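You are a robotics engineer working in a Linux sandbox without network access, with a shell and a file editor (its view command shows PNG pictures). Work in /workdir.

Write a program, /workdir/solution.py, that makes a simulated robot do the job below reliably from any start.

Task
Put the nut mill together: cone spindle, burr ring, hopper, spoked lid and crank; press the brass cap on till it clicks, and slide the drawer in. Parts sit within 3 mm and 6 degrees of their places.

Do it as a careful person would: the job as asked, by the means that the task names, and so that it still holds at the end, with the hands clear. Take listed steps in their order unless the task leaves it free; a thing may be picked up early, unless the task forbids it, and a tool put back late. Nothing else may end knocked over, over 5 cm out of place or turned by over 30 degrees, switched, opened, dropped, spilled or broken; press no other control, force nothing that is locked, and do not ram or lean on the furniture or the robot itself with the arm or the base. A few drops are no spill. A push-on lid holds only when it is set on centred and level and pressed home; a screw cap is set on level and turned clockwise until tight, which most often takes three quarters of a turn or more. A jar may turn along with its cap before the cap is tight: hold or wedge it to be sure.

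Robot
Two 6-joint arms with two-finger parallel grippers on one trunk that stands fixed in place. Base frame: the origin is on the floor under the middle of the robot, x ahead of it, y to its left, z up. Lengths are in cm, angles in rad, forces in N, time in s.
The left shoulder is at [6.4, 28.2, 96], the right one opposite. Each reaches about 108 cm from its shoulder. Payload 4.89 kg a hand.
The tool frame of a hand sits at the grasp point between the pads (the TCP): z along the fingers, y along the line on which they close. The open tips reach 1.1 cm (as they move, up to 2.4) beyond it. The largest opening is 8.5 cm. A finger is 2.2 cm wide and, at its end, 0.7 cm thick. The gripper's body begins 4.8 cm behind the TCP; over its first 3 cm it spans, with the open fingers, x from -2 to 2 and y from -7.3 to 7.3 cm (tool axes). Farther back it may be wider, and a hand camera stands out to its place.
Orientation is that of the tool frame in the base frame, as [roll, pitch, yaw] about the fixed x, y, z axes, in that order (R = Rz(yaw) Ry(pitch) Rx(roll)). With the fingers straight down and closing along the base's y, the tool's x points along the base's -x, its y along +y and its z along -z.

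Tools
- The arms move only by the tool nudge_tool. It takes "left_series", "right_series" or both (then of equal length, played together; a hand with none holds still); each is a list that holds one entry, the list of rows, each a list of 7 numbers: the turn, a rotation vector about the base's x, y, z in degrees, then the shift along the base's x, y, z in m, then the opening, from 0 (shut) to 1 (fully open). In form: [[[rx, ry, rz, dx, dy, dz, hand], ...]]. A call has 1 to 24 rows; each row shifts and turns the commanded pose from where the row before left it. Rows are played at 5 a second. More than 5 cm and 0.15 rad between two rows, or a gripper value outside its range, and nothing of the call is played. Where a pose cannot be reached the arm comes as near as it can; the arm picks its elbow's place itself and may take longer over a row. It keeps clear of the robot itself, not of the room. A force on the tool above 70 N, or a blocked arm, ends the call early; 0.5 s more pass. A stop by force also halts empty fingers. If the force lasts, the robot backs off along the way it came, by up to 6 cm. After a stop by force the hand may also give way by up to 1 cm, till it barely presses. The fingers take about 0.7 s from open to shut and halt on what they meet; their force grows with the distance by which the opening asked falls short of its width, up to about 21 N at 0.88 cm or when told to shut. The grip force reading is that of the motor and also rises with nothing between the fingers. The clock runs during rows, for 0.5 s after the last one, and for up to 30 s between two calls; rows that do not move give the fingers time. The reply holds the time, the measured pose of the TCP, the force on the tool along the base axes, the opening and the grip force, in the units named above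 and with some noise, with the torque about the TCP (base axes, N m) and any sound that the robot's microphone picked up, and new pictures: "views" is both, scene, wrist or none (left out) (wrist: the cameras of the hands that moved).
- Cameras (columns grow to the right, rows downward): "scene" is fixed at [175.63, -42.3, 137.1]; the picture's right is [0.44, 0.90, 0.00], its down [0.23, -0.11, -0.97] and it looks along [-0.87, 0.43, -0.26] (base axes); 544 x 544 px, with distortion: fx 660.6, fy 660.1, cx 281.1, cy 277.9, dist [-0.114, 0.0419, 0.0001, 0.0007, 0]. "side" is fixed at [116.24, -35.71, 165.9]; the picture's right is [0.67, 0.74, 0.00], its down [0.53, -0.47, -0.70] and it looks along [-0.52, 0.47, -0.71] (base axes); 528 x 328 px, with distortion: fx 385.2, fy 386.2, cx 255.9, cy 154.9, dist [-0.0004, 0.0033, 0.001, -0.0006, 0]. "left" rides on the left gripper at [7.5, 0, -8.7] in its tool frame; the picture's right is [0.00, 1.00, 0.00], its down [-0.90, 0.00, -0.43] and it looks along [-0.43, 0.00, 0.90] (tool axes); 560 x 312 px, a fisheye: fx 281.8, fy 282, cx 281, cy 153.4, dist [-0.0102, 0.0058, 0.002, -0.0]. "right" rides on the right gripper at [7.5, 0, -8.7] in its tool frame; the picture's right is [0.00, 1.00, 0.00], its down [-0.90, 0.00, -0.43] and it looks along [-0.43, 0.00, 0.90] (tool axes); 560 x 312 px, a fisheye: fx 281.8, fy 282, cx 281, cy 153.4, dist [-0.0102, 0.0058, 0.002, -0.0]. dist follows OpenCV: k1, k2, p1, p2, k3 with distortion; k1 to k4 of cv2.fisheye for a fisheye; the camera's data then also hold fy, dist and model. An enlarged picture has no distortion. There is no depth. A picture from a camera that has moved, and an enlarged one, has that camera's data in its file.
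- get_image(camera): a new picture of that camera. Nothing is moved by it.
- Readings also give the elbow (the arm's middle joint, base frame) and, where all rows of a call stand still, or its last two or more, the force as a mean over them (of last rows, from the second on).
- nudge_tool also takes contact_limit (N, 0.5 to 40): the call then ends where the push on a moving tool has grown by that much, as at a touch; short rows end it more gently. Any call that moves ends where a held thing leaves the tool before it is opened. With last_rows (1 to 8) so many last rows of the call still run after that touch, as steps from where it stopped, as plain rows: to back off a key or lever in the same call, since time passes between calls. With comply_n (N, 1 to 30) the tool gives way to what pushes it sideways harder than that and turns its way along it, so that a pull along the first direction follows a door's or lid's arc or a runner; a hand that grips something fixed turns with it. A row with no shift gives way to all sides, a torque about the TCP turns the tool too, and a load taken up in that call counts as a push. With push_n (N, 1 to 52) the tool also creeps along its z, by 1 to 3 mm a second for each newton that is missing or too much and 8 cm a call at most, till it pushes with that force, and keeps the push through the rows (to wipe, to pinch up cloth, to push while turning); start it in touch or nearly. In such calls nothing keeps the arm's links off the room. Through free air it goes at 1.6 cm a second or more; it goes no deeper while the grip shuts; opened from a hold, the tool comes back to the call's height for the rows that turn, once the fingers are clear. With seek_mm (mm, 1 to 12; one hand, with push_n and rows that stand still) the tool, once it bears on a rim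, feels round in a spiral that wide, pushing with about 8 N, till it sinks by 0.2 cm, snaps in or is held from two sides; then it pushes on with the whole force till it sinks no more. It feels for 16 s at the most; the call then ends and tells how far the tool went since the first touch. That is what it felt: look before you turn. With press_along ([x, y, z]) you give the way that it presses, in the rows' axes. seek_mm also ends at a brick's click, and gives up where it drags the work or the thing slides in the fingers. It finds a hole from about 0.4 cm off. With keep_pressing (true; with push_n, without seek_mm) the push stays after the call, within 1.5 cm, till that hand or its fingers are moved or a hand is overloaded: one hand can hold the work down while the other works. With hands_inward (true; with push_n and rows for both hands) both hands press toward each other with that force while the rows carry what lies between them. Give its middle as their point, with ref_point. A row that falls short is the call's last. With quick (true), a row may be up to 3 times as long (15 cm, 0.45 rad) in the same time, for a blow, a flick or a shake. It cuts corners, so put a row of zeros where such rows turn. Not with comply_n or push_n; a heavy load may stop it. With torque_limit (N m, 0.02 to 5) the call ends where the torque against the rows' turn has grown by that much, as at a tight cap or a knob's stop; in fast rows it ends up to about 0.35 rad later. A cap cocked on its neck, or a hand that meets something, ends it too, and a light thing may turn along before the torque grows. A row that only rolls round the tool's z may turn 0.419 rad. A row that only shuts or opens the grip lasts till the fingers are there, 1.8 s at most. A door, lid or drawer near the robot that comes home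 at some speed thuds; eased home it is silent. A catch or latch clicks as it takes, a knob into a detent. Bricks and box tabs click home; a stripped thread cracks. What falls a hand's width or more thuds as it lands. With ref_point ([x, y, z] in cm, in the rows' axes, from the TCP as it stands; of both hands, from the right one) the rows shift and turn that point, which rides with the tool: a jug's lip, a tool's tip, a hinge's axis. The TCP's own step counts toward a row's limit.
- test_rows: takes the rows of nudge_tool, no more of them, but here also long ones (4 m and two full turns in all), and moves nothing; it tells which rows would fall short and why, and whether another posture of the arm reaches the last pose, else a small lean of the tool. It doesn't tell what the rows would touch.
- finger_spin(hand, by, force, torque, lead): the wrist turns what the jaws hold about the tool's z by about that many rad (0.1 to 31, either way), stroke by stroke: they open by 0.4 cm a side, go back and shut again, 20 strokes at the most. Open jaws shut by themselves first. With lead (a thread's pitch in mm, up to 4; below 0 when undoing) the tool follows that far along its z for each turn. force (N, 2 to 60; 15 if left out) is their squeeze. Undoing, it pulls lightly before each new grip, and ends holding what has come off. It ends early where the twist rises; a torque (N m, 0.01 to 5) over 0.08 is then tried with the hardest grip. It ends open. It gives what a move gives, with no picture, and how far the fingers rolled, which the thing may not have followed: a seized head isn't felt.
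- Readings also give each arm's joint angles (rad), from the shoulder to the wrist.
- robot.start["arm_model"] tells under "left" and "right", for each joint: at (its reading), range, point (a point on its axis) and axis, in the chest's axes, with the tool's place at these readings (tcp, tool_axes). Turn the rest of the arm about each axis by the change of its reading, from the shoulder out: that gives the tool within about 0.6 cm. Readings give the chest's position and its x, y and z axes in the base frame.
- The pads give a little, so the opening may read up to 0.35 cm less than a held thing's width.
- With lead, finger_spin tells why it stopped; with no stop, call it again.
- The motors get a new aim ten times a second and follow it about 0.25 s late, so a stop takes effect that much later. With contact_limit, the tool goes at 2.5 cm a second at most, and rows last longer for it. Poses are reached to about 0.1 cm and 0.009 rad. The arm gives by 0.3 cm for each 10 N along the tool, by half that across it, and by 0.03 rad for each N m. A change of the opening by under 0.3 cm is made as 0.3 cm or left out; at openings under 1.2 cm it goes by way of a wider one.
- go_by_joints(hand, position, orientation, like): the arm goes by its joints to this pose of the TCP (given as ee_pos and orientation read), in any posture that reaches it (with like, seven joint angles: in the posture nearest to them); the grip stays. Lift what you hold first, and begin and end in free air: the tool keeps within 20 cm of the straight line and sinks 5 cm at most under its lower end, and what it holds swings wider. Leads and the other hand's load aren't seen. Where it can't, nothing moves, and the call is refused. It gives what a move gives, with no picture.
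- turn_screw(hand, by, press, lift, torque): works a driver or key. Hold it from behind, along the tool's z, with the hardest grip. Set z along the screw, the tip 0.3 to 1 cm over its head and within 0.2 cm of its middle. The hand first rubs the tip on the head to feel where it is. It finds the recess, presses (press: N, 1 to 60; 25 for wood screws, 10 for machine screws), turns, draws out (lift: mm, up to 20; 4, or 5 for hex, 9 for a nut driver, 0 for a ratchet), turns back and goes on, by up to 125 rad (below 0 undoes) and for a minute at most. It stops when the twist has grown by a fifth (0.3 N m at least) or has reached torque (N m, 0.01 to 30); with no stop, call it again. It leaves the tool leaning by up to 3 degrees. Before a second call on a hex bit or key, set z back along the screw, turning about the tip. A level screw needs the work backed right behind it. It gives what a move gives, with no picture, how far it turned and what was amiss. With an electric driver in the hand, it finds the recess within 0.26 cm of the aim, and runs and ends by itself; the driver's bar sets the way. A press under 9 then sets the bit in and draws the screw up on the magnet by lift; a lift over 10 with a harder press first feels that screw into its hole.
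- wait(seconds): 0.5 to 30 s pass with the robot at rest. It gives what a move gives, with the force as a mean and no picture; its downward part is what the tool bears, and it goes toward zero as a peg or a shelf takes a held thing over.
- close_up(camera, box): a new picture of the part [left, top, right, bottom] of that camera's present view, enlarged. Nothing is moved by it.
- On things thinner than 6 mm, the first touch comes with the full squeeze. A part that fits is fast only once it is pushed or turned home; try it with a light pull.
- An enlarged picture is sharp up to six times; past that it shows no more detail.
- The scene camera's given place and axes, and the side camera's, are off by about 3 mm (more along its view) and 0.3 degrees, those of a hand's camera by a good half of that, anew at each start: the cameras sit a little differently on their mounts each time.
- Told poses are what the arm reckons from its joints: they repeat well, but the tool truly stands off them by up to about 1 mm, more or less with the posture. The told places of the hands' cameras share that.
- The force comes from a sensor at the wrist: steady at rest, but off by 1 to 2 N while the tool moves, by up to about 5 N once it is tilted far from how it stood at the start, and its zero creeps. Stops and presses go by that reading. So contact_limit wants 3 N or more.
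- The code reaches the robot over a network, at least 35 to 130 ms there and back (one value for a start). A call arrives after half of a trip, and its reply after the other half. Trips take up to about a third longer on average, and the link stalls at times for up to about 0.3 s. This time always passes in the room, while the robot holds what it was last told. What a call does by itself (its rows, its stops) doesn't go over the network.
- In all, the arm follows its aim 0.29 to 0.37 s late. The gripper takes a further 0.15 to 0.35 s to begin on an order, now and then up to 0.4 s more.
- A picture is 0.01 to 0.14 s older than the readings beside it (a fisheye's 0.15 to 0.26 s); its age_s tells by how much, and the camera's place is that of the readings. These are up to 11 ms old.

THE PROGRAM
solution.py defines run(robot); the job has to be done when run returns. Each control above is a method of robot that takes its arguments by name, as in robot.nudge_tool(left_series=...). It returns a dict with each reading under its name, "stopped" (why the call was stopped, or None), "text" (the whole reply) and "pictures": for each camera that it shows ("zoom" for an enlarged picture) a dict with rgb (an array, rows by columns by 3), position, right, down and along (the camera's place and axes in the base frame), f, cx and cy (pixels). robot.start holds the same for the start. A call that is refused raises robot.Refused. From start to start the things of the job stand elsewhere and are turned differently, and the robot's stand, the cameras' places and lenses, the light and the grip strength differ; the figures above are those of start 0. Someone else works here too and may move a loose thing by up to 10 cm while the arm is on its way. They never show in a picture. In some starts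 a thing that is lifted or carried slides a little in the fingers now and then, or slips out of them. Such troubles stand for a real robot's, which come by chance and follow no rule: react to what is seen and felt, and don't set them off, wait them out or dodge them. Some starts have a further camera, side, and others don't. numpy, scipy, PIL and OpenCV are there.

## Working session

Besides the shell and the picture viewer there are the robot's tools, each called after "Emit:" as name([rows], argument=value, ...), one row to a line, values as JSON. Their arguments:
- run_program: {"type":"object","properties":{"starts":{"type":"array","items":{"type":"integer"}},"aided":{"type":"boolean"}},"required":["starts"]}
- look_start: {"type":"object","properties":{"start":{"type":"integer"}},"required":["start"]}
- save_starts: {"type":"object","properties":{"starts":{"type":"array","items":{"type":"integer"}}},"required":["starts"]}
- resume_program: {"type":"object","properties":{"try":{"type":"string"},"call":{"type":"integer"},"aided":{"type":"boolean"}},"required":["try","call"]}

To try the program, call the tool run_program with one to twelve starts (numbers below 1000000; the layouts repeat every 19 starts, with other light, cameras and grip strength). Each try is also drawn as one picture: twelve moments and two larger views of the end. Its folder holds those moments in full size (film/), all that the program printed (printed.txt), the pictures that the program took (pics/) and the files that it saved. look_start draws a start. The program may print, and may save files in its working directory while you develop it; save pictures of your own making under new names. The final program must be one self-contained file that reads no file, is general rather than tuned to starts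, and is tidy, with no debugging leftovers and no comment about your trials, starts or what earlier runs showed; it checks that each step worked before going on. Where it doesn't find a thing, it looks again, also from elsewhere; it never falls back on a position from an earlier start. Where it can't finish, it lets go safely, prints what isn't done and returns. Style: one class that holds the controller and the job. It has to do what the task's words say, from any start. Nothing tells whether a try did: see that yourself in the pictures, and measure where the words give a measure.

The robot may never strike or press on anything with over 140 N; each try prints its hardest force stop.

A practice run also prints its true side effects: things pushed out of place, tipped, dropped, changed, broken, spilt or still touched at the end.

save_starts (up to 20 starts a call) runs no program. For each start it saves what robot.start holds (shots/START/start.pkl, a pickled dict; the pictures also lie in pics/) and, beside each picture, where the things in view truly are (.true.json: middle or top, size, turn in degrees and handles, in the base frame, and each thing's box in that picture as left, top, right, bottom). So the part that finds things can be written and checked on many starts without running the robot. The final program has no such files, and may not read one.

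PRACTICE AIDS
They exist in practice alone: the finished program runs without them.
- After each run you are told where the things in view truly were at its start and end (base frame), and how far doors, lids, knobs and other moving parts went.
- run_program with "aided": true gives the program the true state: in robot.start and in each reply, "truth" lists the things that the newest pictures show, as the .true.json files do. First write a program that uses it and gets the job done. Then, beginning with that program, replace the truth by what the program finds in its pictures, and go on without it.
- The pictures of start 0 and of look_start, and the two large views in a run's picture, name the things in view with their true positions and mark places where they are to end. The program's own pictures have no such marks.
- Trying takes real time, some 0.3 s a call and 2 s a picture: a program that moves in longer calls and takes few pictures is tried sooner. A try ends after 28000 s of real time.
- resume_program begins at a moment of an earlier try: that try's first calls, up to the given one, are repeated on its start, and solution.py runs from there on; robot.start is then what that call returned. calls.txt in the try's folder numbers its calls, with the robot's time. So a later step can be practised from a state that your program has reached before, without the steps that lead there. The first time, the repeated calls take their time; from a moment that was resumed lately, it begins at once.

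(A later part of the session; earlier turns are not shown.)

```bash
cd /workdir && wc -l src/*.py dev/*.py && cat src/a_geometry.py
```

```text
  282 src/a_geometry.py
  280 src/b_vision.py
  102 src/c_arm.py
  490 src/d_job.py
   55 dev/base.py
   28 dev/e1.py
   45 dev/e2.py
   40 dev/e3.py
   22 dev/e4.py
   35 dev/e5.py
   49 dev/trace.py
 1428 total
"""Puts the nut mill together. Lengths are in cm, angles in degrees, forces in N.

The hand cameras find every part by matching a model of its edges. A part is measured again in
the fingers, next to its seat and by the same camera, so that the camera's own errors cancel.
"""
from collections import namedtuple
from functools import lru_cache

import cv2
import numpy as np
from scipy.spatial import cKDTree
from scipy.spatial.transform import Rotation

COUNTER = 90.0
UP = np.array([0.0, 0.0, 1.0])
SIDE = {"left": 1, "right": -1}


# ---------------------------------------------------------------- poses (4 x 4 matrices)

def shift(x=0.0, y=0.0, z=0.0):
    pose = np.eye(4)
    pose[:3, 3] = x, y, z
    return pose


def turn(x=0.0, y=0.0, z=0.0):
    """The pose for a rotation vector."""
    pose = np.eye(4)
    pose[:3, :3] = Rotation.from_rotvec([x, y, z], degrees=True).as_matrix()
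    return pose


def turn_between(start, end):
    return Rotation.from_matrix(end[:3, :3] @ start[:3, :3].T).as_rotvec(degrees=True)


def inverse(pose):
    return np.linalg.inv(pose)


def apply(pose, points):
    return np.asarray(points, float) @ pose[:3, :3].T + pose[:3, 3]


def wrap(angle, period=360.0):
    return (angle + period / 2) % period - period / 2


def bearing(vector):
    return np.degrees(np.arctan2(vector[1], vector[0]))


def lean(pose):
    return np.degrees(np.arccos(np.clip(pose[2, 2], -1, 1)))


def unit(vectors):
    return vectors / (np.linalg.norm(vectors, axis=-1, keepdims=True) + 1e-12)


# ---------------------------------------------------------------- models of the parts

Box = namedtuple("Box", "low high")
Lathe = namedtuple("Lathe", "profile frame")
Shape = namedtuple("Shape", "solids cuts edges flanks paint")

# Colours as log(green / red), log(blue / green).
WALNUT, BEECH, BRASS = (-0.29, -0.23), (-0.19, -0.29), (-0.23, -0.68)
GREEN, STEEL = (0.13, -0.26), (-0.04, -0.06)


def box(x0, x1, y0, y1, z0, z1):
    return Box(np.array([x0, y0, z0]), np.array([x1, y1, z1]))


def lathe(*profile, frame=np.eye(4)):
    """A body of revolution about the frame's z, from its outline of (radius, height) pairs."""
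    return Lathe(np.array(profile, float), frame)


def rod(radius, z0, z1, frame=np.eye(4)):
    return lathe((0, z0), (radius, z0), (radius, z1), (0, z1), frame=frame)


def circle(radius, z, frame=np.eye(4)):
    """Edge samples are rows of a point and its tangent."""
    angle = np.linspace(0, 2 * np.pi, int(16 + 10 * radius), endpoint=False)
    cos, sin, zero = np.cos(angle), np.sin(angle), np.zeros_like(angle)
    points = apply(frame, np.c_[radius * cos, radius * sin, zero + z])
    return np.c_[points, np.c_[-sin, cos, zero] @ frame[:3, :3].T]


def line(start, end):
    start, end = np.array(start, float), np.array(end, float)
    count = int(4 + 1.2 * np.linalg.norm(end - start))
    steps = (np.arange(count)[:, None] + 1.0) / (count + 1)
    return np.c_[start + steps * (end - start), np.tile(unit(end - start), (count, 1))]


def mirrored(edges):
    return np.vstack([edges, edges * [1, -1, 1, 1, -1, 1]])


def chain(z, *corners):
    """Level edges through the corners, and their mirror image in y."""
    return mirrored(np.vstack([line((*a, z), (*b, z)) for a, b in zip(corners, corners[1:])]))


def pads(opening, tip):
    """The fingers' pale side faces, as the hand's camera sees them."""
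    inner, outer, back = opening / 2 + 0.11, opening / 2 + 0.74, tip - 3.65
    edges = [line((1.1, y, tip - 0.4), (1.1, y, back)) for y in (inner, outer)]
    edges += [line((x, inner, z), (x, outer, z)) for x, z in ((1.1, back), (0.98, tip))]
    return Shape([box(-1, 1, inner, outer, back, tip - 0.2)], (), mirrored(np.vstack(edges)), (), ())


def square(half, z):
    side = line((half, -half, z), (half, half, z))
    return np.vstack([(side.reshape(-1, 3) @ turn(z=a)[:3, :3].T).reshape(-1, 6)
                      for a in (0, 90, 180, 270)])


def shape(solids, edges, paint, flanks=(), cuts=()):
    """flanks: lathes whose outline shows as an edge. paint: (edge samples, colour) pairs."""
    spots = [np.c_[where[:, :3], np.tile(colour, (len(where), 1))] for where, colour in paint]
    return Shape(solids, cuts, np.vstack(edges), flanks, np.vstack(spots))


CRANK_KNOB = shift(x=8.0)
DRAWER_KNOB = shift(6.17, 0, 2.2) @ turn(y=90)

# Each origin is under the part's axis or middle. The case's slot and the drawer's knob face +x.
SHAPES = {
    "case": shape(
        [box(-6.4, 6.4, -6.4, 6.4, 0, 0.7), box(-5.55, 5.55, -5.55, 5.55, 0.7, 7.4),
         box(-6.08, 6.08, -6.08, 6.08, 7.4, 8.5)],
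        [square(6.08, 8.5), circle(2.67, 8.5), circle(2, 7.3), circle(0.91, 6.45),
         circle(0.55, 6.45), square(6.44, 0.68), line((5.55, -3.6, 4.82), (5.55, 3.6, 4.82)),
         chain(8.5, (0.48, 2.6), (0.48, 3.41), (-0.48, 3.41), (-0.48, 2.6))],
        [(square(4.5, 8.5), WALNUT), (line((5.55, -2.8, 5.8), (5.55, 2.8, 5.8)), BRASS),
         (line((-5.55, -2.8, 5.8), (-5.55, 2.8, 5.8)), WALNUT)],
        cuts=[rod(2.67, 7.3, 9), rod(2, 6.45, 9), box(-0.48, 0.48, -3.41, 3.41, 7.3, 9),
              box(-4.6, 7, -3.75, 3.75, 0.7, 4.82)]),
    "block": shape(
        [box(-3.18, 3.18, -3.18, 3.18, 0, 1.8)], [square(3.18, 1.8)], [(square(2.6, 1.8), BEECH)]),
    "spindle": shape(
        [rod(0.39, 0, 1.3), lathe((0, 1.3), (1.75, 1.3), (1.75, 1.42), (0.7, 4.6), (0, 4.6)),
         rod(0.6, 4.6, 10.95), box(-0.39, 0.39, -0.39, 0.39, 10.95, 12.4),
         lathe((0, 12.4), (0.35, 12.4), (0.35, 13.13), (0.25, 13.25), (0, 13.25))],
        [circle(1.75, 1.42), circle(0.7, 4.6), circle(0.6, 10.95), square(0.39, 12.4),
         circle(0.35, 13.13), circle(0.25, 13.25)],
        [(circle(1.25, 3), STEEL)],
        flanks=[lathe((1.75, 1.42), (0.7, 4.6)), lathe((0.6, 4.6), (0.6, 10.95)),
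                lathe((0.35, 12.4), (0.35, 13.13))]),
    "ring": shape(
        [lathe((1.8, 0), (2.58, 0), (2.58, 2.28), (2.46, 2.4), (2.1, 2.4), (1.5, 0.9)),
         box(-0.37, 0.37, 2, 3.29, 0, 1.06), box(-0.37, 0.37, -3.29, -2, 0, 1.06)],
        [circle(2.585, 2.28), circle(2.1, 2.4), circle(2.58, 0),
         chain(1.06, (0.375, 2.55), (0.375, 3.29), (-0.375, 3.29), (-0.375, 2.55))],
        [(circle(2.3, 2.4), STEEL)],
        flanks=[lathe((2.58, 0), (2.58, 2.28))]),
    "hopper": shape(
        [lathe((2.66, 0), (3.03, 0), (3.03, 1.15), (4.95, 4.28), (4.95, 5.5), (4.68, 5.5),
               (4.6, 5.4), (4.6, 4.3), (2.66, 1.2))],
        [circle(4.955, 5.5), circle(4.68, 5.5), circle(2.66, 1.2), circle(2.66, 0.13),
         circle(4.95, 4.28), circle(4.6, 4.3), circle(3.03, 0)],
        [(circle(3.7, 3), GREEN), (circle(4.8, 5.5), GREEN)],
        flanks=[lathe((3.03, 1.15), (4.95, 4.28))]),
    "lid": shape(
        [lathe((4, 0), (4.35, 0), (4.52, 0.3), (4.52, 0.75), (5, 0.75), (5, 1.1), (4, 1.1)),
         lathe((0.65, 0), (1.3, 0), (1.3, 2.6), (0.84, 2.6), (0.65, 2.42))],
        [circle(5, 1.1), circle(5, 0.75), circle(4, 1.1), circle(4, 0), circle(1.3, 2.6),
         circle(0.84, 2.6), circle(0.65, 2.42)],
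        [(circle(4.5, 1.1), STEEL)],
        flanks=[lathe((1.3, 1.1), (1.3, 2.6))]),
    "crank": shape(
        [rod(1.21, 0, 1.48), box(0, 8.7, -0.7, 0.7, 0, 0.5),
         lathe((0, 0.5), (0.7, 0.5), (1.25, 2), (1.25, 3), (0.7, 4), (0, 4), frame=CRANK_KNOB)],
        [circle(1.21, 1.48), circle(1.21, 0.15), square(0.44, 1.48), chain(0.5, (1, 0.7), (7, 0.7)),
         circle(1.25, 2.5, CRANK_KNOB)],
        [(circle(0.6, 4, CRANK_KNOB), WALNUT), (line((1.5, 0, 0.5), (6, 0, 0.5)), STEEL)],
        flanks=[lathe((1.21, 0), (1.21, 1.48))],
        cuts=[box(-0.44, 0.44, -0.44, 0.44, -1, 2)]),
    "cap": shape(
        [lathe((0.36, 0), (1.05, 0), (1.05, 1.42), (0.6, 1.82), (0, 1.82), (0, 1), (0.36, 1))],
        [circle(1.05, 1.42), circle(0.6, 1.82), circle(1.05, 0.03)],
        [(circle(0.85, 1.6), BRASS)],
        flanks=[lathe((1.05, 0), (1.05, 1.42))]),
    "drawer": shape(
        [box(-4.62, 5.22, -3.6, 3.6, 0, 3.5), box(5.22, 6.17, -4.6, 4.6, 0, 4.4),
         rod(0.4, 0, 0.8, DRAWER_KNOB), rod(0.9, 0.8, 2.2, DRAWER_KNOB)],
        [chain(3.5, (-4.62, 0), (-4.62, 3.6), (5.22, 3.6)),
         chain(3.5, (-4.15, 0), (-4.15, 3.12), (4.69, 3.12), (4.69, 0)),
         chain(4.4, (5.22, 0), (5.22, 4.6), (6.17, 4.6), (6.17, 0)),
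         chain(0.05, (-4.62, 0), (-4.62, 3.6), (5.22, 3.6)), chain(0.1, (6.17, 0), (6.17, 4.6))],
        [(chain(3.5, (-4.4, 0), (-4.4, 3.4), (4.9, 3.4)), BEECH),
         (line((5.7, -4, 4.4), (5.7, 4, 4.4)), WALNUT), (line((7.1, 0, 3.1), (8, 0, 3.1)), BRASS)],
        flanks=[lathe((0.9, 0.9), (0.9, 1.9), frame=DRAWER_KNOB)],
        cuts=[box(-4.15, 4.69, -3.12, 3.12, 0.47, 5)]),
}


def solid_distance(solid, points):
    """Signed distance from a box or a lathe, below zero inside."""
    if isinstance(solid, Box):
        over = np.maximum(solid.low - points, points - solid.high)
        return np.linalg.norm(np.maximum(over, 0), axis=1) + np.minimum(over.max(axis=1), 0)
    local = apply(inverse(solid.frame), points)
    r, z = np.hypot(local[:, 0], local[:, 1]), local[:, 2]
    nearest, inside = np.full(len(r), np.inf), np.zeros(len(r), bool)
    for (r0, z0), (r1, z1) in zip(solid.profile, np.roll(solid.profile, -1, axis=0)):
        if r0 or r1:
            dr, dz = r1 - r0, z1 - z0
            t = np.clip(((r - r0) * dr + (z - z0) * dz) / (dr * dr + dz * dz), 0, 1)
            nearest = np.minimum(nearest, np.hypot(r - r0 - t * dr, z - z0 - t * dz))
            if dz:
                inside ^= ((z0 > z) != (z1 > z)) & (r < r0 + (z - z0) * dr / dz)
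    return np.where(inside, -nearest, nearest)


def bounds(model):
    corners = []
    for solid in model.solids:
        if isinstance(solid, Box):
            corners += [solid.low, solid.high]
        else:
            r, (z0, z1) = solid.profile[:, 0].max(), np.sort(solid.profile[:, 1])[[0, -1]]
            corners += list(apply(solid.frame, [(-r, -r, z0), (r, r, z1)]))
    return Box(np.min(corners, axis=0), np.max(corners, axis=0))


def distance(model, pose, points, within=0.0):
    """Signed distance from a part; farther off than `within`, that from the box around it."""
    local = apply(inverse(pose), np.reshape(points, (-1, 3)))
    result = solid_distance(bounds(model), local)
    near = result <= within
    if near.any():
        exact = np.min([solid_distance(solid, local[near]) for solid in model.solids], axis=0)
        for cut in model.cuts:
            exact = np.maximum(exact, -solid_distance(cut, local[near]))
        result[near] = exact
    return result.reshape(np.shape(points)[:-1])


def outline(flank, eye):
    """The two lines along which a cone or cylinder turns away from the eye."""
    x, y, z = apply(inverse(flank.frame), eye)
    (r0, z0), (r1, z1) = flank.profile
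    cos = (r0 + (r1 - r0) * (z - z0) / (z1 - z0)) / (np.hypot(x, y) + 1e-9)
    lines = []
    if abs(cos) < 0.6:
        for angle in np.arctan2(y, x) + np.arccos(cos) * np.array([1, -1]):
            ends = [(r * np.cos(angle), r * np.sin(angle), h) for r, h in flank.profile]
            lines.append(line(*apply(flank.frame, ends)))
    return lines


def unhidden(points, eye, bodies, balls=()):
    """Which points the eye sees past the (model, pose) bodies and the (x, y, z, radius) balls."""
    rays = unit(eye - points)
    steps = np.r_[0.12, 0.2, np.arange(0.3, 20, 0.2)]
    probes = points[:, None] + rays[:, None] * steps[:, None]
    beyond = steps > np.linalg.norm(eye - points, axis=1)[:, None]
    seen = np.ones(len(points), bool)
    for model, pose in bodies:
        seen[seen] = ((distance(model, pose, probes[seen]) > -0.02) | beyond[seen]).all(axis=1)
    if len(balls):
        to_ball = balls[None, :, :3] - points[:, None]
        along = np.maximum((to_ball * rays[:, None]).sum(axis=2), 0)
        miss = np.linalg.norm(to_ball - along[..., None] * rays[:, None], axis=2)
        seen &= (miss > balls[:, 3]).all(axis=1)
    return seen


def seen_edges(model, pose, eye, bodies=(), balls=()):
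    """The edge samples, in the part's frame, that can be seen from the eye."""
    local_eye = apply(inverse(pose), eye)
    edges = np.vstack([model.edges] + [e for f in model.flanks for e in outline(f, local_eye)])
    return edges[unhidden(apply(pose, edges[:, :3]), eye, [(model, pose), *bodies], balls)]
```

```bash
cd /workdir && cat src/b_vision.py
```

```text
# ---------------------------------------------------------------- measuring a part in pictures

# camera: its pose (x right, y down, z ahead). light: log of the colours. edges: per pixel, the
# edge's strength (0 to 1) times the cosine and sine of twice its normal's angle.
View = namedtuple("View", "camera focal centre light edges faint balls")
Fit = namedtuple("Fit", "pose support")


def make_view(picture, camera, balls):
    light = cv2.GaussianBlur(np.log(picture["rgb"].astype(np.float32) + 20), (0, 0), 1.1)
    gx, gy = (cv2.Sobel(light, cv2.CV_32F, *order, scale=1 / 8) for order in ((1, 0), (0, 1)))
    doubled = np.dstack([(gx * gx - gy * gy).mean(axis=2), (2 * gx * gy).mean(axis=2)])
    power = np.linalg.norm(doubled, axis=2, keepdims=True)
    faint = max(2.5 * np.sqrt(np.median(power)), 0.006)
    ahead = apply(inverse(camera), balls[:, :3])[:, 2] > balls[:, 3]
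    return View(camera, picture["f"], np.array([picture["cx"], picture["cy"]]), light,
                (doubled / (power + faint ** 2)).astype(np.float32), faint, balls[ahead])


def project(view, points):
    local = apply(inverse(view.camera), points)
    return view.centre + view.focal * local[..., :2] / np.maximum(local[..., 2:], 0.1)


def in_frame(view, pixels):
    return ((pixels > 4) & (pixels < np.array(view.light.shape[1::-1]) - 5)).all(axis=-1)


def sample(image, pixels, border=cv2.BORDER_CONSTANT):
    return cv2.remap(image, pixels.astype(np.float32), None, cv2.INTER_LINEAR, borderMode=border)


def chroma(light):
    return np.diff(light, axis=-1)


def colour_likeness(found, wanted):
    return np.exp(-((found - wanted) ** 2).sum(axis=-1) / (2 * 0.16 ** 2))


def moved(frame, change):
    """The motion for a shift and a turn along the frame's axes."""
    return frame @ shift(*change[:3]) @ turn(*change[3:]) @ inverse(frame)


def sight(view, edges, pose, frame):
    """Pixels and normals of edge samples, and how far each way of moving shifts them across."""
    points, tangents = apply(pose, edges[:, :3]), edges[:, 3:] @ pose[:3, :3].T
    pixels = project(view, points)
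    normals = unit(project(view, points + 0.01 * tangents) - pixels) @ [[0, 1], [-1, 0]]
    slopes = [((project(view, apply(moved(frame, 0.01 * way), points)) - pixels) * normals).sum(1)
              for way in np.eye(6)]
    return pixels, normals, np.transpose(slopes) / 0.01


def samples_in_view(model, pose, view, bodies):
    edges = seen_edges(model, pose, view.camera[:3, 3], bodies, view.balls)
    points = apply(pose, edges[:, :3])
    end_on = np.abs((unit(points - view.camera[:3, 3]) * (edges[:, 3:] @ pose[:3, :3].T)).sum(1))
    return edges[in_frame(view, project(view, points)) & (end_on < 0.97)]


def best_on_grid(pose, frame, reach, view, edges):
    """Tries a grid of changes up to `reach`. Returns the best one and the reach left after it."""
    _, normals, slopes = sight(view, edges, pose, frame)
    rate = np.percentile(np.abs(slopes), 95, axis=0) + 1e-6
    step = 2.0
    while np.prod(2 * np.round(rate * reach / step) + 1) > 9000:
        step *= 1.1
    counts = np.round(rate * reach / step).astype(int)
    axes = [np.arange(-n, n + 1) * step / r for n, r in zip(counts, rate)]
    changes = np.stack(np.meshgrid(*axes), axis=-1).reshape(-1, 6)
    turns = Rotation.from_rotvec(changes[:, 3:], degrees=True).as_matrix().transpose(0, 2, 1)
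    local = inverse(frame) @ pose
    points = apply(local, edges[:, :3]) @ turns + changes[:, None, :3]
    pixels = project(view, apply(frame, points))
    ahead = project(view, apply(frame, points + 0.01 * edges[:, 3:] @ local[:3, :3].T @ turns))
    tx, ty = np.moveaxis(unit(ahead - pixels), -1, 0)
    field = sample(cv2.GaussianBlur(view.edges, (0, 0), 0.45 * step), pixels)
    score = (field[..., 0] * (ty * ty - tx * tx) - field[..., 1] * 2 * tx * ty).mean(axis=1)
    score *= 1 - 0.1 * ((changes / (reach + 1e-6)) ** 2).sum(axis=1)
    return changes[score.argmax()], np.minimum(reach, 1.3 * step / rate)


def nearest_edges(view, pixels, normals, window):
    """For each sample, the offset of the likeliest edge along its normal, and its weight."""
    across = np.arange(-int(2.5 * window) - 2, int(2.5 * window) + 3)
    tangents = normals @ [[0, 1], [-1, 0]]
    middle = pixels[:, None] + normals[:, None] * across[:, None]
    profile = np.mean([sample(view.light, middle + tangents[:, None] * t, cv2.BORDER_REPLICATE)
                       for t in (-2, 0, 2)], axis=0)
    slope = np.sqrt((np.gradient(profile, axis=1) ** 2).mean(axis=2))
    before, here, after = slope[:, :-2], slope[:, 1:-1], slope[:, 2:]
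    offsets = across[1:-1] + 0.5 * (after - before) / np.maximum(2 * here - before - after, 1e-6)
    weights = (here >= before) & (here > after)
    weights = weights * here ** 2 / (here ** 2 + view.faint ** 2)
    weights *= np.exp(-0.5 * (offsets / window) ** 2)
    pick = np.arange(len(pixels)), (weights * here ** 0.3).argmax(axis=1)
    return np.clip(offsets[pick], across[0], across[-1]), weights[pick]


def refine(model, pose, views, spread, frame, bodies, change):
    """Draws the model onto the nearest edges, beginning with that change of its pose."""
    for slack in (3, 3, 2, 2, 1.4, 1.4, 1, 1, 1):
        now, about = moved(frame, change) @ pose, shift(*(frame[:3, :3] @ change[:3])) @ frame
        if slack in (3, 1.4):
            seen = [(view, samples_in_view(model, now, view, bodies)) for view in views]
            seen = [(view, edges) for view, edges in seen if len(edges) >= 12]
        if not seen:
            return Fit(pose, 0.0)
        normal, wish, found = np.diag(spread ** -2), -change / spread ** 2, []
        for view, edges in seen:
            pixels, normals, slopes = sight(view, edges, now, about)
            per_cm = np.median(np.linalg.norm(slopes[:, :3], axis=1))
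            window = max(1.3, 0.025 * per_cm)
            offsets, weights = nearest_edges(view, pixels, normals, slack * window)
            found.append(weights)
            weighted = slopes.T * weights * min(1, 60 / len(edges)) / window ** 2
            normal, wish = normal + weighted @ slopes, wish + weighted @ offsets
        change = change + np.linalg.solve(normal, wish)
    return Fit(moved(frame, change) @ pose, float(np.minimum(np.concatenate(found) / 0.6, 1).mean()))


def fit(model, pose, views, spread, frame=None, bodies=()):
    """Fits a part's pose to the edges in the views.

    spread: how far off the given pose may well be along and about the axes of `frame`, which is
    the part's own if left out. bodies: what else may hide it. The support is the share of the
    model's edges that is found in the pictures. A pose far off has to have clearly more of it.
    """
    frame = pose if frame is None else frame
    spread = np.array(spread, float) + 1e-4
    change, reach = np.zeros(6), 2.5 * spread
    near = refine(model, pose, views, spread, frame, bodies, change)
    for _ in range(2):
        now = moved(frame, change) @ pose
        edges = samples_in_view(model, now, views[0], bodies)
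        if len(edges) < 12:
            return near
        step, reach = best_on_grid(now, shift(*(frame[:3, :3] @ change[:3])) @ frame, reach,
                                   views[0], edges[::1 + len(edges) // 150])
        change += step
    far = refine(model, pose, views, spread, frame, bodies, change)
    return far if far.support > near.support + 0.03 else near


def paint_likeness(model, pose, views, bodies=()):
    """How well the part's colours agree with the views, from 0 to 1; None if none is seen."""
    points, found = apply(pose, model.paint[:, :3]), []
    for view in views:
        pixels = project(view, points)
        seen = in_frame(view, pixels)
        seen &= unhidden(points, view.camera[:3, 3], [(model, pose), *bodies], view.balls)
        colours = chroma(sample(view.light, pixels[None])[0])
        found += list(colour_likeness(colours, model.paint[:, 3:])[seen])
    return float(np.mean(found)) if found else None


# ---------------------------------------------------------------- finding things on the counter

CELL = 0.2
AREA = Box(np.array([36.0, -48.0]), np.array([114.0, 66.0]))
CELLS = tuple(np.round((AREA.high - AREA.low) / CELL).astype(int))
Layer = namedtuple("Layer", "edges colours counts")


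def flatten(view, bodies):
    """A view from above, ready to be fused: its edges with their angles in the base frame, its
    colours, and where neither the hand nor one of the bodies is in the way."""
    free = np.ones(view.light.shape[:2], np.float32)
    depths = apply(inverse(view.camera), view.balls[:, :3])[:, 2]
    for pixel, radius, depth in zip(project(view, view.balls[:, :3]), view.balls[:, 3], depths):
        cv2.circle(free, pixel.astype(int), int(1.15 * view.focal * radius / depth + 4), 0, -1)
    for model, pose in bodies:
        corners = np.stack(np.meshgrid(*zip(*bounds(model))), axis=-1).reshape(-1, 3)
        hull = cv2.convexHull(project(view, apply(pose, corners)).astype(np.int32))
        cv2.fillConvexPoly(free, hull, 0)
    angle = 2 * np.radians(bearing(view.camera[:3, 0]))
    to_base = np.float32([[np.cos(angle), np.sin(angle)], [np.sin(angle), -np.cos(angle)]])
    edges = cv2.GaussianBlur(view.edges, (0, 0), 1.0) @ to_base
    return view, np.dstack([edges, chroma(view.light)]) * free[..., None], free


def cell_grid(height):
    """Maps a cell's (column, row, 1) to its place. Below the counter, the cells grow with depth."""
    scale = max(1, 1 - height / 40)
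    x, y = (AREA.low + AREA.high + scale * (AREA.low - AREA.high)) / 2
    return np.array([[scale * CELL, 0, x], [0, scale * CELL, y], [0, 0, COUNTER + height], [0, 0, 1]])


def fuser(flat_views):
    """Gives a function that lays the views over each other at a height above the counter.
    Edges add up only at their true height."""
    @lru_cache(maxsize=None)
    def layer(height):
        sums, counts = np.zeros((*CELLS[::-1], 4), np.float32), np.zeros(CELLS[::-1], np.float32)
        for view, image, free in flat_views:
            lens = np.c_[view.focal * np.eye(3)[:, :2], [*view.centre, 1]]
            warp = lens @ inverse(view.camera)[:3] @ cell_grid(height)
            for source, total in ((image, sums), (free, counts)):
                total += cv2.warpPerspective(source, warp, CELLS,
                                             flags=cv2.INTER_LINEAR | cv2.WARP_INVERSE_MAP)
        return Layer(sums[..., :2] / (counts[..., None] + 0.3),
                     sums[..., 2:] / (counts[..., None] + 1e-3), counts)
    return layer


def search(layer, model, rest, yaws, count=5):
    """The likeliest poses of a part that lies as `rest` but for its place and yaw, with scores."""
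    overhead = 500 * UP
    edges = seen_edges(model, rest, overhead)
    edges = edges[np.abs(edges[:, 3:] @ rest[2, :3]) < 0.7]
    paint = model.paint[unhidden(apply(rest, model.paint[:, :3]), overhead, [(model, rest)])]
    edges, paint = edges[::1 + len(edges) // 110], paint[::1 + len(paint) // 24]
    (columns, rows), pad = CELLS, 75

    @lru_cache(maxsize=None)
    def edge_map(height, way):
        doubled = -np.float32([np.cos(way * np.pi / 6), np.sin(way * np.pi / 6)])
        return np.pad(layer(height).edges @ doubled, pad)

    @lru_cache(maxsize=None)
    def colour_map(height, wanted):
        return np.pad(colour_likeness(layer(height).colours, np.float32(wanted)), pad)

    def response(kind, point, key):
        j, i = pad + np.round(point[:2] / CELL).astype(int)
        return kind(round(2 * point[2]) / 2, key)[i:i + rows, j:j + columns]

    best, best_yaw = np.full((rows, columns), -1.0), np.zeros((rows, columns))
    for yaw in yaws:
        pose = turn(z=yaw) @ rest
        form, colour = np.zeros((2, rows, columns), np.float32)
        for point, tangent in zip(apply(pose, edges[:, :3]), edges[:, 3:] @ pose[:3, :3].T):
            form += response(edge_map, point, round(bearing(tangent) / 15) % 12)
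        for point, wanted in zip(apply(pose, paint[:, :3]), paint[:, 3:]):
            colour += response(colour_map, point, tuple(wanted))
        score = form / len(edges) * (0.2 + 0.8 * colour / len(paint))
        best_yaw[score > best] = yaw
        best = np.maximum(best, score)
    found = []
    for _ in range(count):
        i, j = np.unravel_index(best.argmax(), best.shape)
        place = AREA.low + CELL * np.array([j, i])
        found.append((best[i, j], shift(*place, COUNTER) @ turn(z=best_yaw[i, j]) @ rest))
        cv2.circle(best, (int(j), int(i)), int(2.5 / CELL), -1, -1)
    return found


def raised_points(flat_views, layer):
    """Points of whatever stands on the counter: edges on whose height several views agree."""
    heights = np.r_[-90, -60, -40, -25, -15, -8, -3, np.arange(0, 13, 0.5)]
    voxels = []
    for view, image, _ in flat_views:
        v, u = 2 * np.array(np.nonzero(np.linalg.norm(image[::2, ::2, :2], axis=2) > 0.3))
        if not 0 < len(u) < 32000:
            continue
        own = image[v, u, :2]
        rays = np.c_[(np.c_[u, v] - view.centre) / view.focal, u * 0 + 1] @ view.camera[:3, :3].T
        eye, scores, points = view.camera[:3, 3], [], []
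        for height in heights:
            points.append(eye + rays * ((COUNTER + height - eye[2]) / rays[:, 2:]))
            grid = cell_grid(height)
            cells = ((points[-1][:, :2] - grid[:2, 2]) / grid[0, 0])[None]
            count = sample(layer(height).counts, cells)[0]
            others = sample(layer(height).edges, cells)[0] * (count[:, None] + 0.3) - own
            scores.append((others * unit(own)).sum(axis=1) / (count + 0.5) * (count > 1.5))
        scores = np.array(scores)
        level = (scores - 0.006 * np.maximum(heights, 0)[:, None]).argmax(axis=0)
        pick = level, np.arange(len(u))
        apart = np.abs(heights[:, None] - heights[level]) > 2
        sure = (heights[level] >= 1) & (scores[pick] > 0.2)
        sure &= scores[pick] > 1.35 * (scores * apart).max(axis=0)
        voxels.append(np.unique(np.round(np.array(points)[pick][sure] / 0.5), axis=0) * 0.5)
    voxels, votes = np.unique(np.vstack(voxels), axis=0, return_counts=True)
    voxels = voxels[votes >= 3]
    neighbours = cKDTree(voxels).query_ball_point(voxels, 1.2, return_length=True)
    return voxels[neighbours >= 4]
```

```bash
cd /workdir && cat src/c_arm.py && cat dev/trace.py && cat dev.sh mk.sh
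```

```text
# ---------------------------------------------------------------- the arm and the hand

ARM_BASE = np.array([6.0, 42.0, 96.0])
UPPER_ARM, FOREARM, WRIST_OFFSET, WRIST_LINK, HAND_LENGTH = 42.5, 39.2, 13.4, 10.0, 24.2
FULL_OPENING = 8.5
CAMERA_TILT = 25.5
CAMERA = shift(7.5, 0, -8.8) @ turn(y=-CAMERA_TILT) @ turn(z=90)


def hand_turn(heading, tilt):
    """Fingers down with the camera toward `heading`, then swung that way by `tilt`."""
    return turn(z=heading) @ turn(y=-tilt) @ turn(x=180)


def tip_reach(opening):
    """How far the fingertips stand out beyond the TCP."""
    return np.sqrt(5.7 ** 2 - (opening / 2 - 0.47) ** 2) - 3.23


def hand_balls(opening):
    """Balls (x, y, z, radius) in the tool frame that fill out the hand."""
    w, tip = opening / 2, tip_reach(opening)
    balls = [(x, w + 0.4, tip - z, 0.45) for x in (-0.7, 0, 0.7) for z in (0.4, 1.1, 1.9, 2.7, 3.5)]
    balls += [(x, w + 0.85, tip - z, 0.65) for x in (-0.35, 0.35) for z in (1.3, 2.4, 3.5)]
    for t in np.linspace(0, 1, 5):
        inner = np.array([w + 0.8, tip - 4.6]) * (1 - t) + np.array([1.3, -7.7]) * t
        outer = np.array([w + 1.8 + 3.6 * t, tip - 4.3 - 4.2 * t])
        if opening > 4:
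            outer[0] -= (w - 2) * t
        balls += [(x, *inner, 0.8) for x in (-1.2, 0, 1.2)] + [(x, *outer, 0.85) for x in (-0.6, 0.6)]
    balls += [(0, 1.9, -6.8, 2.0), (0, 4.3, -7.8, 1.5)]
    balls += [(x, -y, z, r) for x, y, z, r in balls]
    balls += [(0, 0, -6.8, 2.0), (8.0, 0, -9.9, 1.9), (5.3, 0, -11.0, 0.9)]
    return np.array(balls + [(0, 0, -z, 4.1) for z in (11.5, 15, 19, 23, 27)])


def posture(hand, tools):
    """For a stack of tool poses: the room left to the arm's limits, the bearing of the arm's
    plane, and balls along its wrist and forearm. The room is below zero out of reach."""
    base = ARM_BASE * [1, SIDE[hand], 1]
    x_axis, z_axis = tools[:, :3, 0], tools[:, :3, 2]
    wrist = tools[:, :3, 3] - HAND_LENGTH * z_axis - base
    out = np.maximum(np.hypot(wrist[:, 0], wrist[:, 1]), WRIST_OFFSET)
    swing = np.arctan2(wrist[:, 1], wrist[:, 0]) + SIDE[hand] * np.arcsin(WRIST_OFFSET / out)
    ahead = np.c_[np.cos(swing), np.sin(swing), 0 * swing]
    across = np.cross(UP, ahead)
    link = unit(np.cross(z_axis, across))
    end = wrist - WRIST_LINK * link + SIDE[hand] * WRIST_OFFSET * across
    span = np.linalg.norm(end, axis=1)
    cos = (UPPER_ARM ** 2 + span ** 2 - FOREARM ** 2) / (2 * UPPER_ARM * span)
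    rise = np.arctan2(end[:, 2], (end * ahead).sum(axis=1)) + np.arccos(np.clip(cos, -1, 1))
    elbow = UPPER_ARM * (np.cos(rise)[:, None] * ahead + np.sin(rise)[:, None] * UP)
    roll = np.degrees(np.arccos(np.clip(-(x_axis * link).sum(axis=1), -1, 1)))
    room = np.min([UPPER_ARM + FOREARM - 0.8 - span, span - 24, (171 - roll) / 3,
                   (0.85 - np.abs((z_axis * across).sum(axis=1))) * 40], axis=0)
    joint = wrist - WRIST_LINK * link
    centres = [wrist - link * t for t in (5, 10, 12)] + [(joint + end) / 2, end]
    centres += [end + (elbow - end) * t for t in (0.15, 0.3, 0.5)]
    centres = np.stack(centres, axis=1) + base
    return room, np.degrees(swing), np.concatenate([centres, 0 * centres[..., :1] + 4.6], axis=2)


def carried(tools, balls):
    """The balls' places for a stack of tool poses."""
    centres = balls[:, :3] @ tools[:, :3, :3].transpose(0, 2, 1) + tools[:, None, :3, 3]
    return np.concatenate([centres, 0 * centres[..., :1] + balls[:, 3:]], axis=2)


def between(hand, start, end, fractions):
    """Tool poses along a straight move that turns the way round that the wrist can go."""
    ends = np.array([start, end])
    swing = posture(hand, ends)[1] + 180
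    heading = swing + wrap(np.array([bearing(pose[:3, 1]) + 90 for pose in ends]) - swing)
    first, last = (turn(z=-h) @ pose for h, pose in zip(heading, ends))
    rest = turn_between(first, last)
    tools = np.array([turn(z=heading[0] + t * (heading[1] - heading[0])) @ turn(*rest * t) @ first
                      for t in fractions])
    tools[:, :3, 3] = start[:3, 3] + np.outer(fractions, end[:3, 3] - start[:3, 3])
    return tools


def straight(hand, start, end, step=4.0, angle=7.5):
    """The poses of a straight move in steps of at most the given size, without the start."""
    turns = Rotation.from_matrix(between(hand, start, end, np.linspace(0, 1, 9))[:, :3, :3])
    swept = 8 * np.degrees((turns[1:] * turns[:-1].inv()).magnitude().max())
    count = int(max(np.linalg.norm(end[:3, 3] - start[:3, 3]) / step, swept / angle)) + 1
    return between(hand, start, end, np.arange(1, count + 1) / count)


def raised(pose, *heights):
    return np.array([shift(z=height) @ pose for height in heights])


def lifted(hand, pose, level):
    """The pose raised to the level, and drawn in if the arm would not reach it there."""
    if level <= pose[2, 3]:
        return pose
    inward = unit((ARM_BASE * [1, SIDE[hand], 1] - pose[:3, 3]) * [1, 1, 0])
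    tops = np.array([shift(*(inward * d + UP * (level - pose[2, 3]))) @ pose for d in range(12)])
    return tops[np.minimum(posture(hand, tops)[0], 1.0).argmax()]




import pickle, time, traceback
np.set_printoptions(precision=2, suppress=True, linewidth=170)
NAMES={'nut mill case':'case','cone spindle':'spindle','burr ring':'ring','hopper':'hopper','spoked lid':'lid','crank':'crank','mill drawer':'drawer','brass cap':'cap','spindle block':'block'}
def topose(n,t):
    T=turn(z=t['yaw']-(90 if n in('case','drawer','ring') else 0));T[:3,3]=t['centre'];T[2,3]=t['foot_top_z'][0]
    if n=='crank':T[:3,3]-=4.05*T[:3,0]
    if n=='drawer':T[:3,3]-=1.85*T[:3,0]
    return T
def desc(p): return f"{p[:3,3]} yaw {bearing(p[:3,0]):.1f} lean {lean(p):.1f}"
_fit=fit; LOG=dict(n=0,who=None,on=False)
def fit(model,pose,views,spread,frame=None,bodies=()):
    r=_fit(model,pose,views,spread,frame,bodies)
    name=next((n for n in SHAPES if SHAPES[n] is model),'other')
    if len(views)<5:
        LOG['n']+=1
        print(f"   fit{LOG['n']:03d} {name} sup {r.support:.2f} {desc(r.pose)} d {r.pose[:3,3]-pose[:3,3]} r {turn_between(pose,r.pose)}")
        vs=[dict(camera=v.camera,focal=v.focal,centre=v.centre,balls=v.balls,jpg=cv2.imencode('.jpg',np.clip(np.exp(v.light)-20,0,255).astype(np.uint8))[1] if not hasattr(LOG['who'],'raw') else LOG['who'].raw[id(v.light)]) for v in views]
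        pickle.dump(dict(name=name,pose=pose,views=vs,spread=spread,frame=frame,bodies=[(next((n for n in SHAPES if SHAPES[n] is m),'other'),p) for m,p in bodies],out=r.pose,support=r.support,tool=LOG['who'].tool(),opening=LOG['who'].readings[LOG['who'].hand+'_opening']),open(f"fit{LOG['n']:03d}.pkl",'wb'))
    return r
_make_view=make_view
def make_view(picture,camera,balls):
    v=_make_view(picture,camera,balls); LOG['who'].raw[id(v.light)]=cv2.imencode('.png',picture['rgb'])[1]; return v
class Traced(MillAssembler):
    def __init__(s,robot):
        super().__init__(robot); LOG['who']=s; s.raw={}; s.truth={}; s.note(robot.start)
    def note(s,rep):
        tr=rep.get('truth')
        if tr:
            for t in (tr['things'] if isinstance(tr,dict) else tr):
                if t['name'] in NAMES: s.truth[NAMES[t['name']]]=topose(NAMES[t['name']],t)
    def play(s,tools,**o):
        r=super().play(tools,**o); L=s.readings; h=s.hand
        if o or r: print(f"   t{L['time']:.0f} {list(o.values())} stop={r and r[8:].replace('the force on the tool changed by as much as was asked','touch').split(';')[0]} p {s.tool()[:3,3]} off {s.tool()[:3,3]-tools[-1][:3,3]} F {L[h+'_contact_force']} T {L[h+'_wrist_torque']} op {L[h+'_opening']}")
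        for l in L['text'].splitlines():
            if any(w in l.lower() for w in ('sound','click','thud','sank','felt','short')): print('   >>',l[:260])
        return r
    def plan(s,name,*a,**k):
        t=time.process_time(); p=super().plan(name,*a,**k); T=s.parts[name]@p.hold; G=p.goal@p.hold
        print(f"PLAN {name} t{s.readings['time']:.0f} {p.hand} head {bearing(T[:3,1])+90:.0f}->{bearing(G[:3,1])+90:.0f} tilt {np.degrees(np.arcsin(T[2,0])):.0f} cpu {time.process_time()-t:.1f}")
        return p
    def take_stock(s):
        t=time.process_time(); super().take_stock(); print('STOCK cpu',round(time.process_time()-t,1),'t',s.readings['time'],{h:e[:3,3] for h,e in s.camera_error.items()})
        for n,p in s.parts.items(): print('  ',n,desc(p))
        pickle.dump((s.parts,s.clutter.data,s.camera_error),open('stock.pkl','wb'))
def run(robot):
    try: Traced(robot).assemble()
    except Exception: print(traceback.format_exc()[-900:])
#!/bin/bash
cd /workdir; cat src/a_geometry.py src/b_vision.py src/c_arm.py src/d_job.py dev/trace.py "$@" > solution.py; python3 -c "exec(open('solution.py').read())"
#!/bin/bash
cat "$@" > /workdir/solution.py
```

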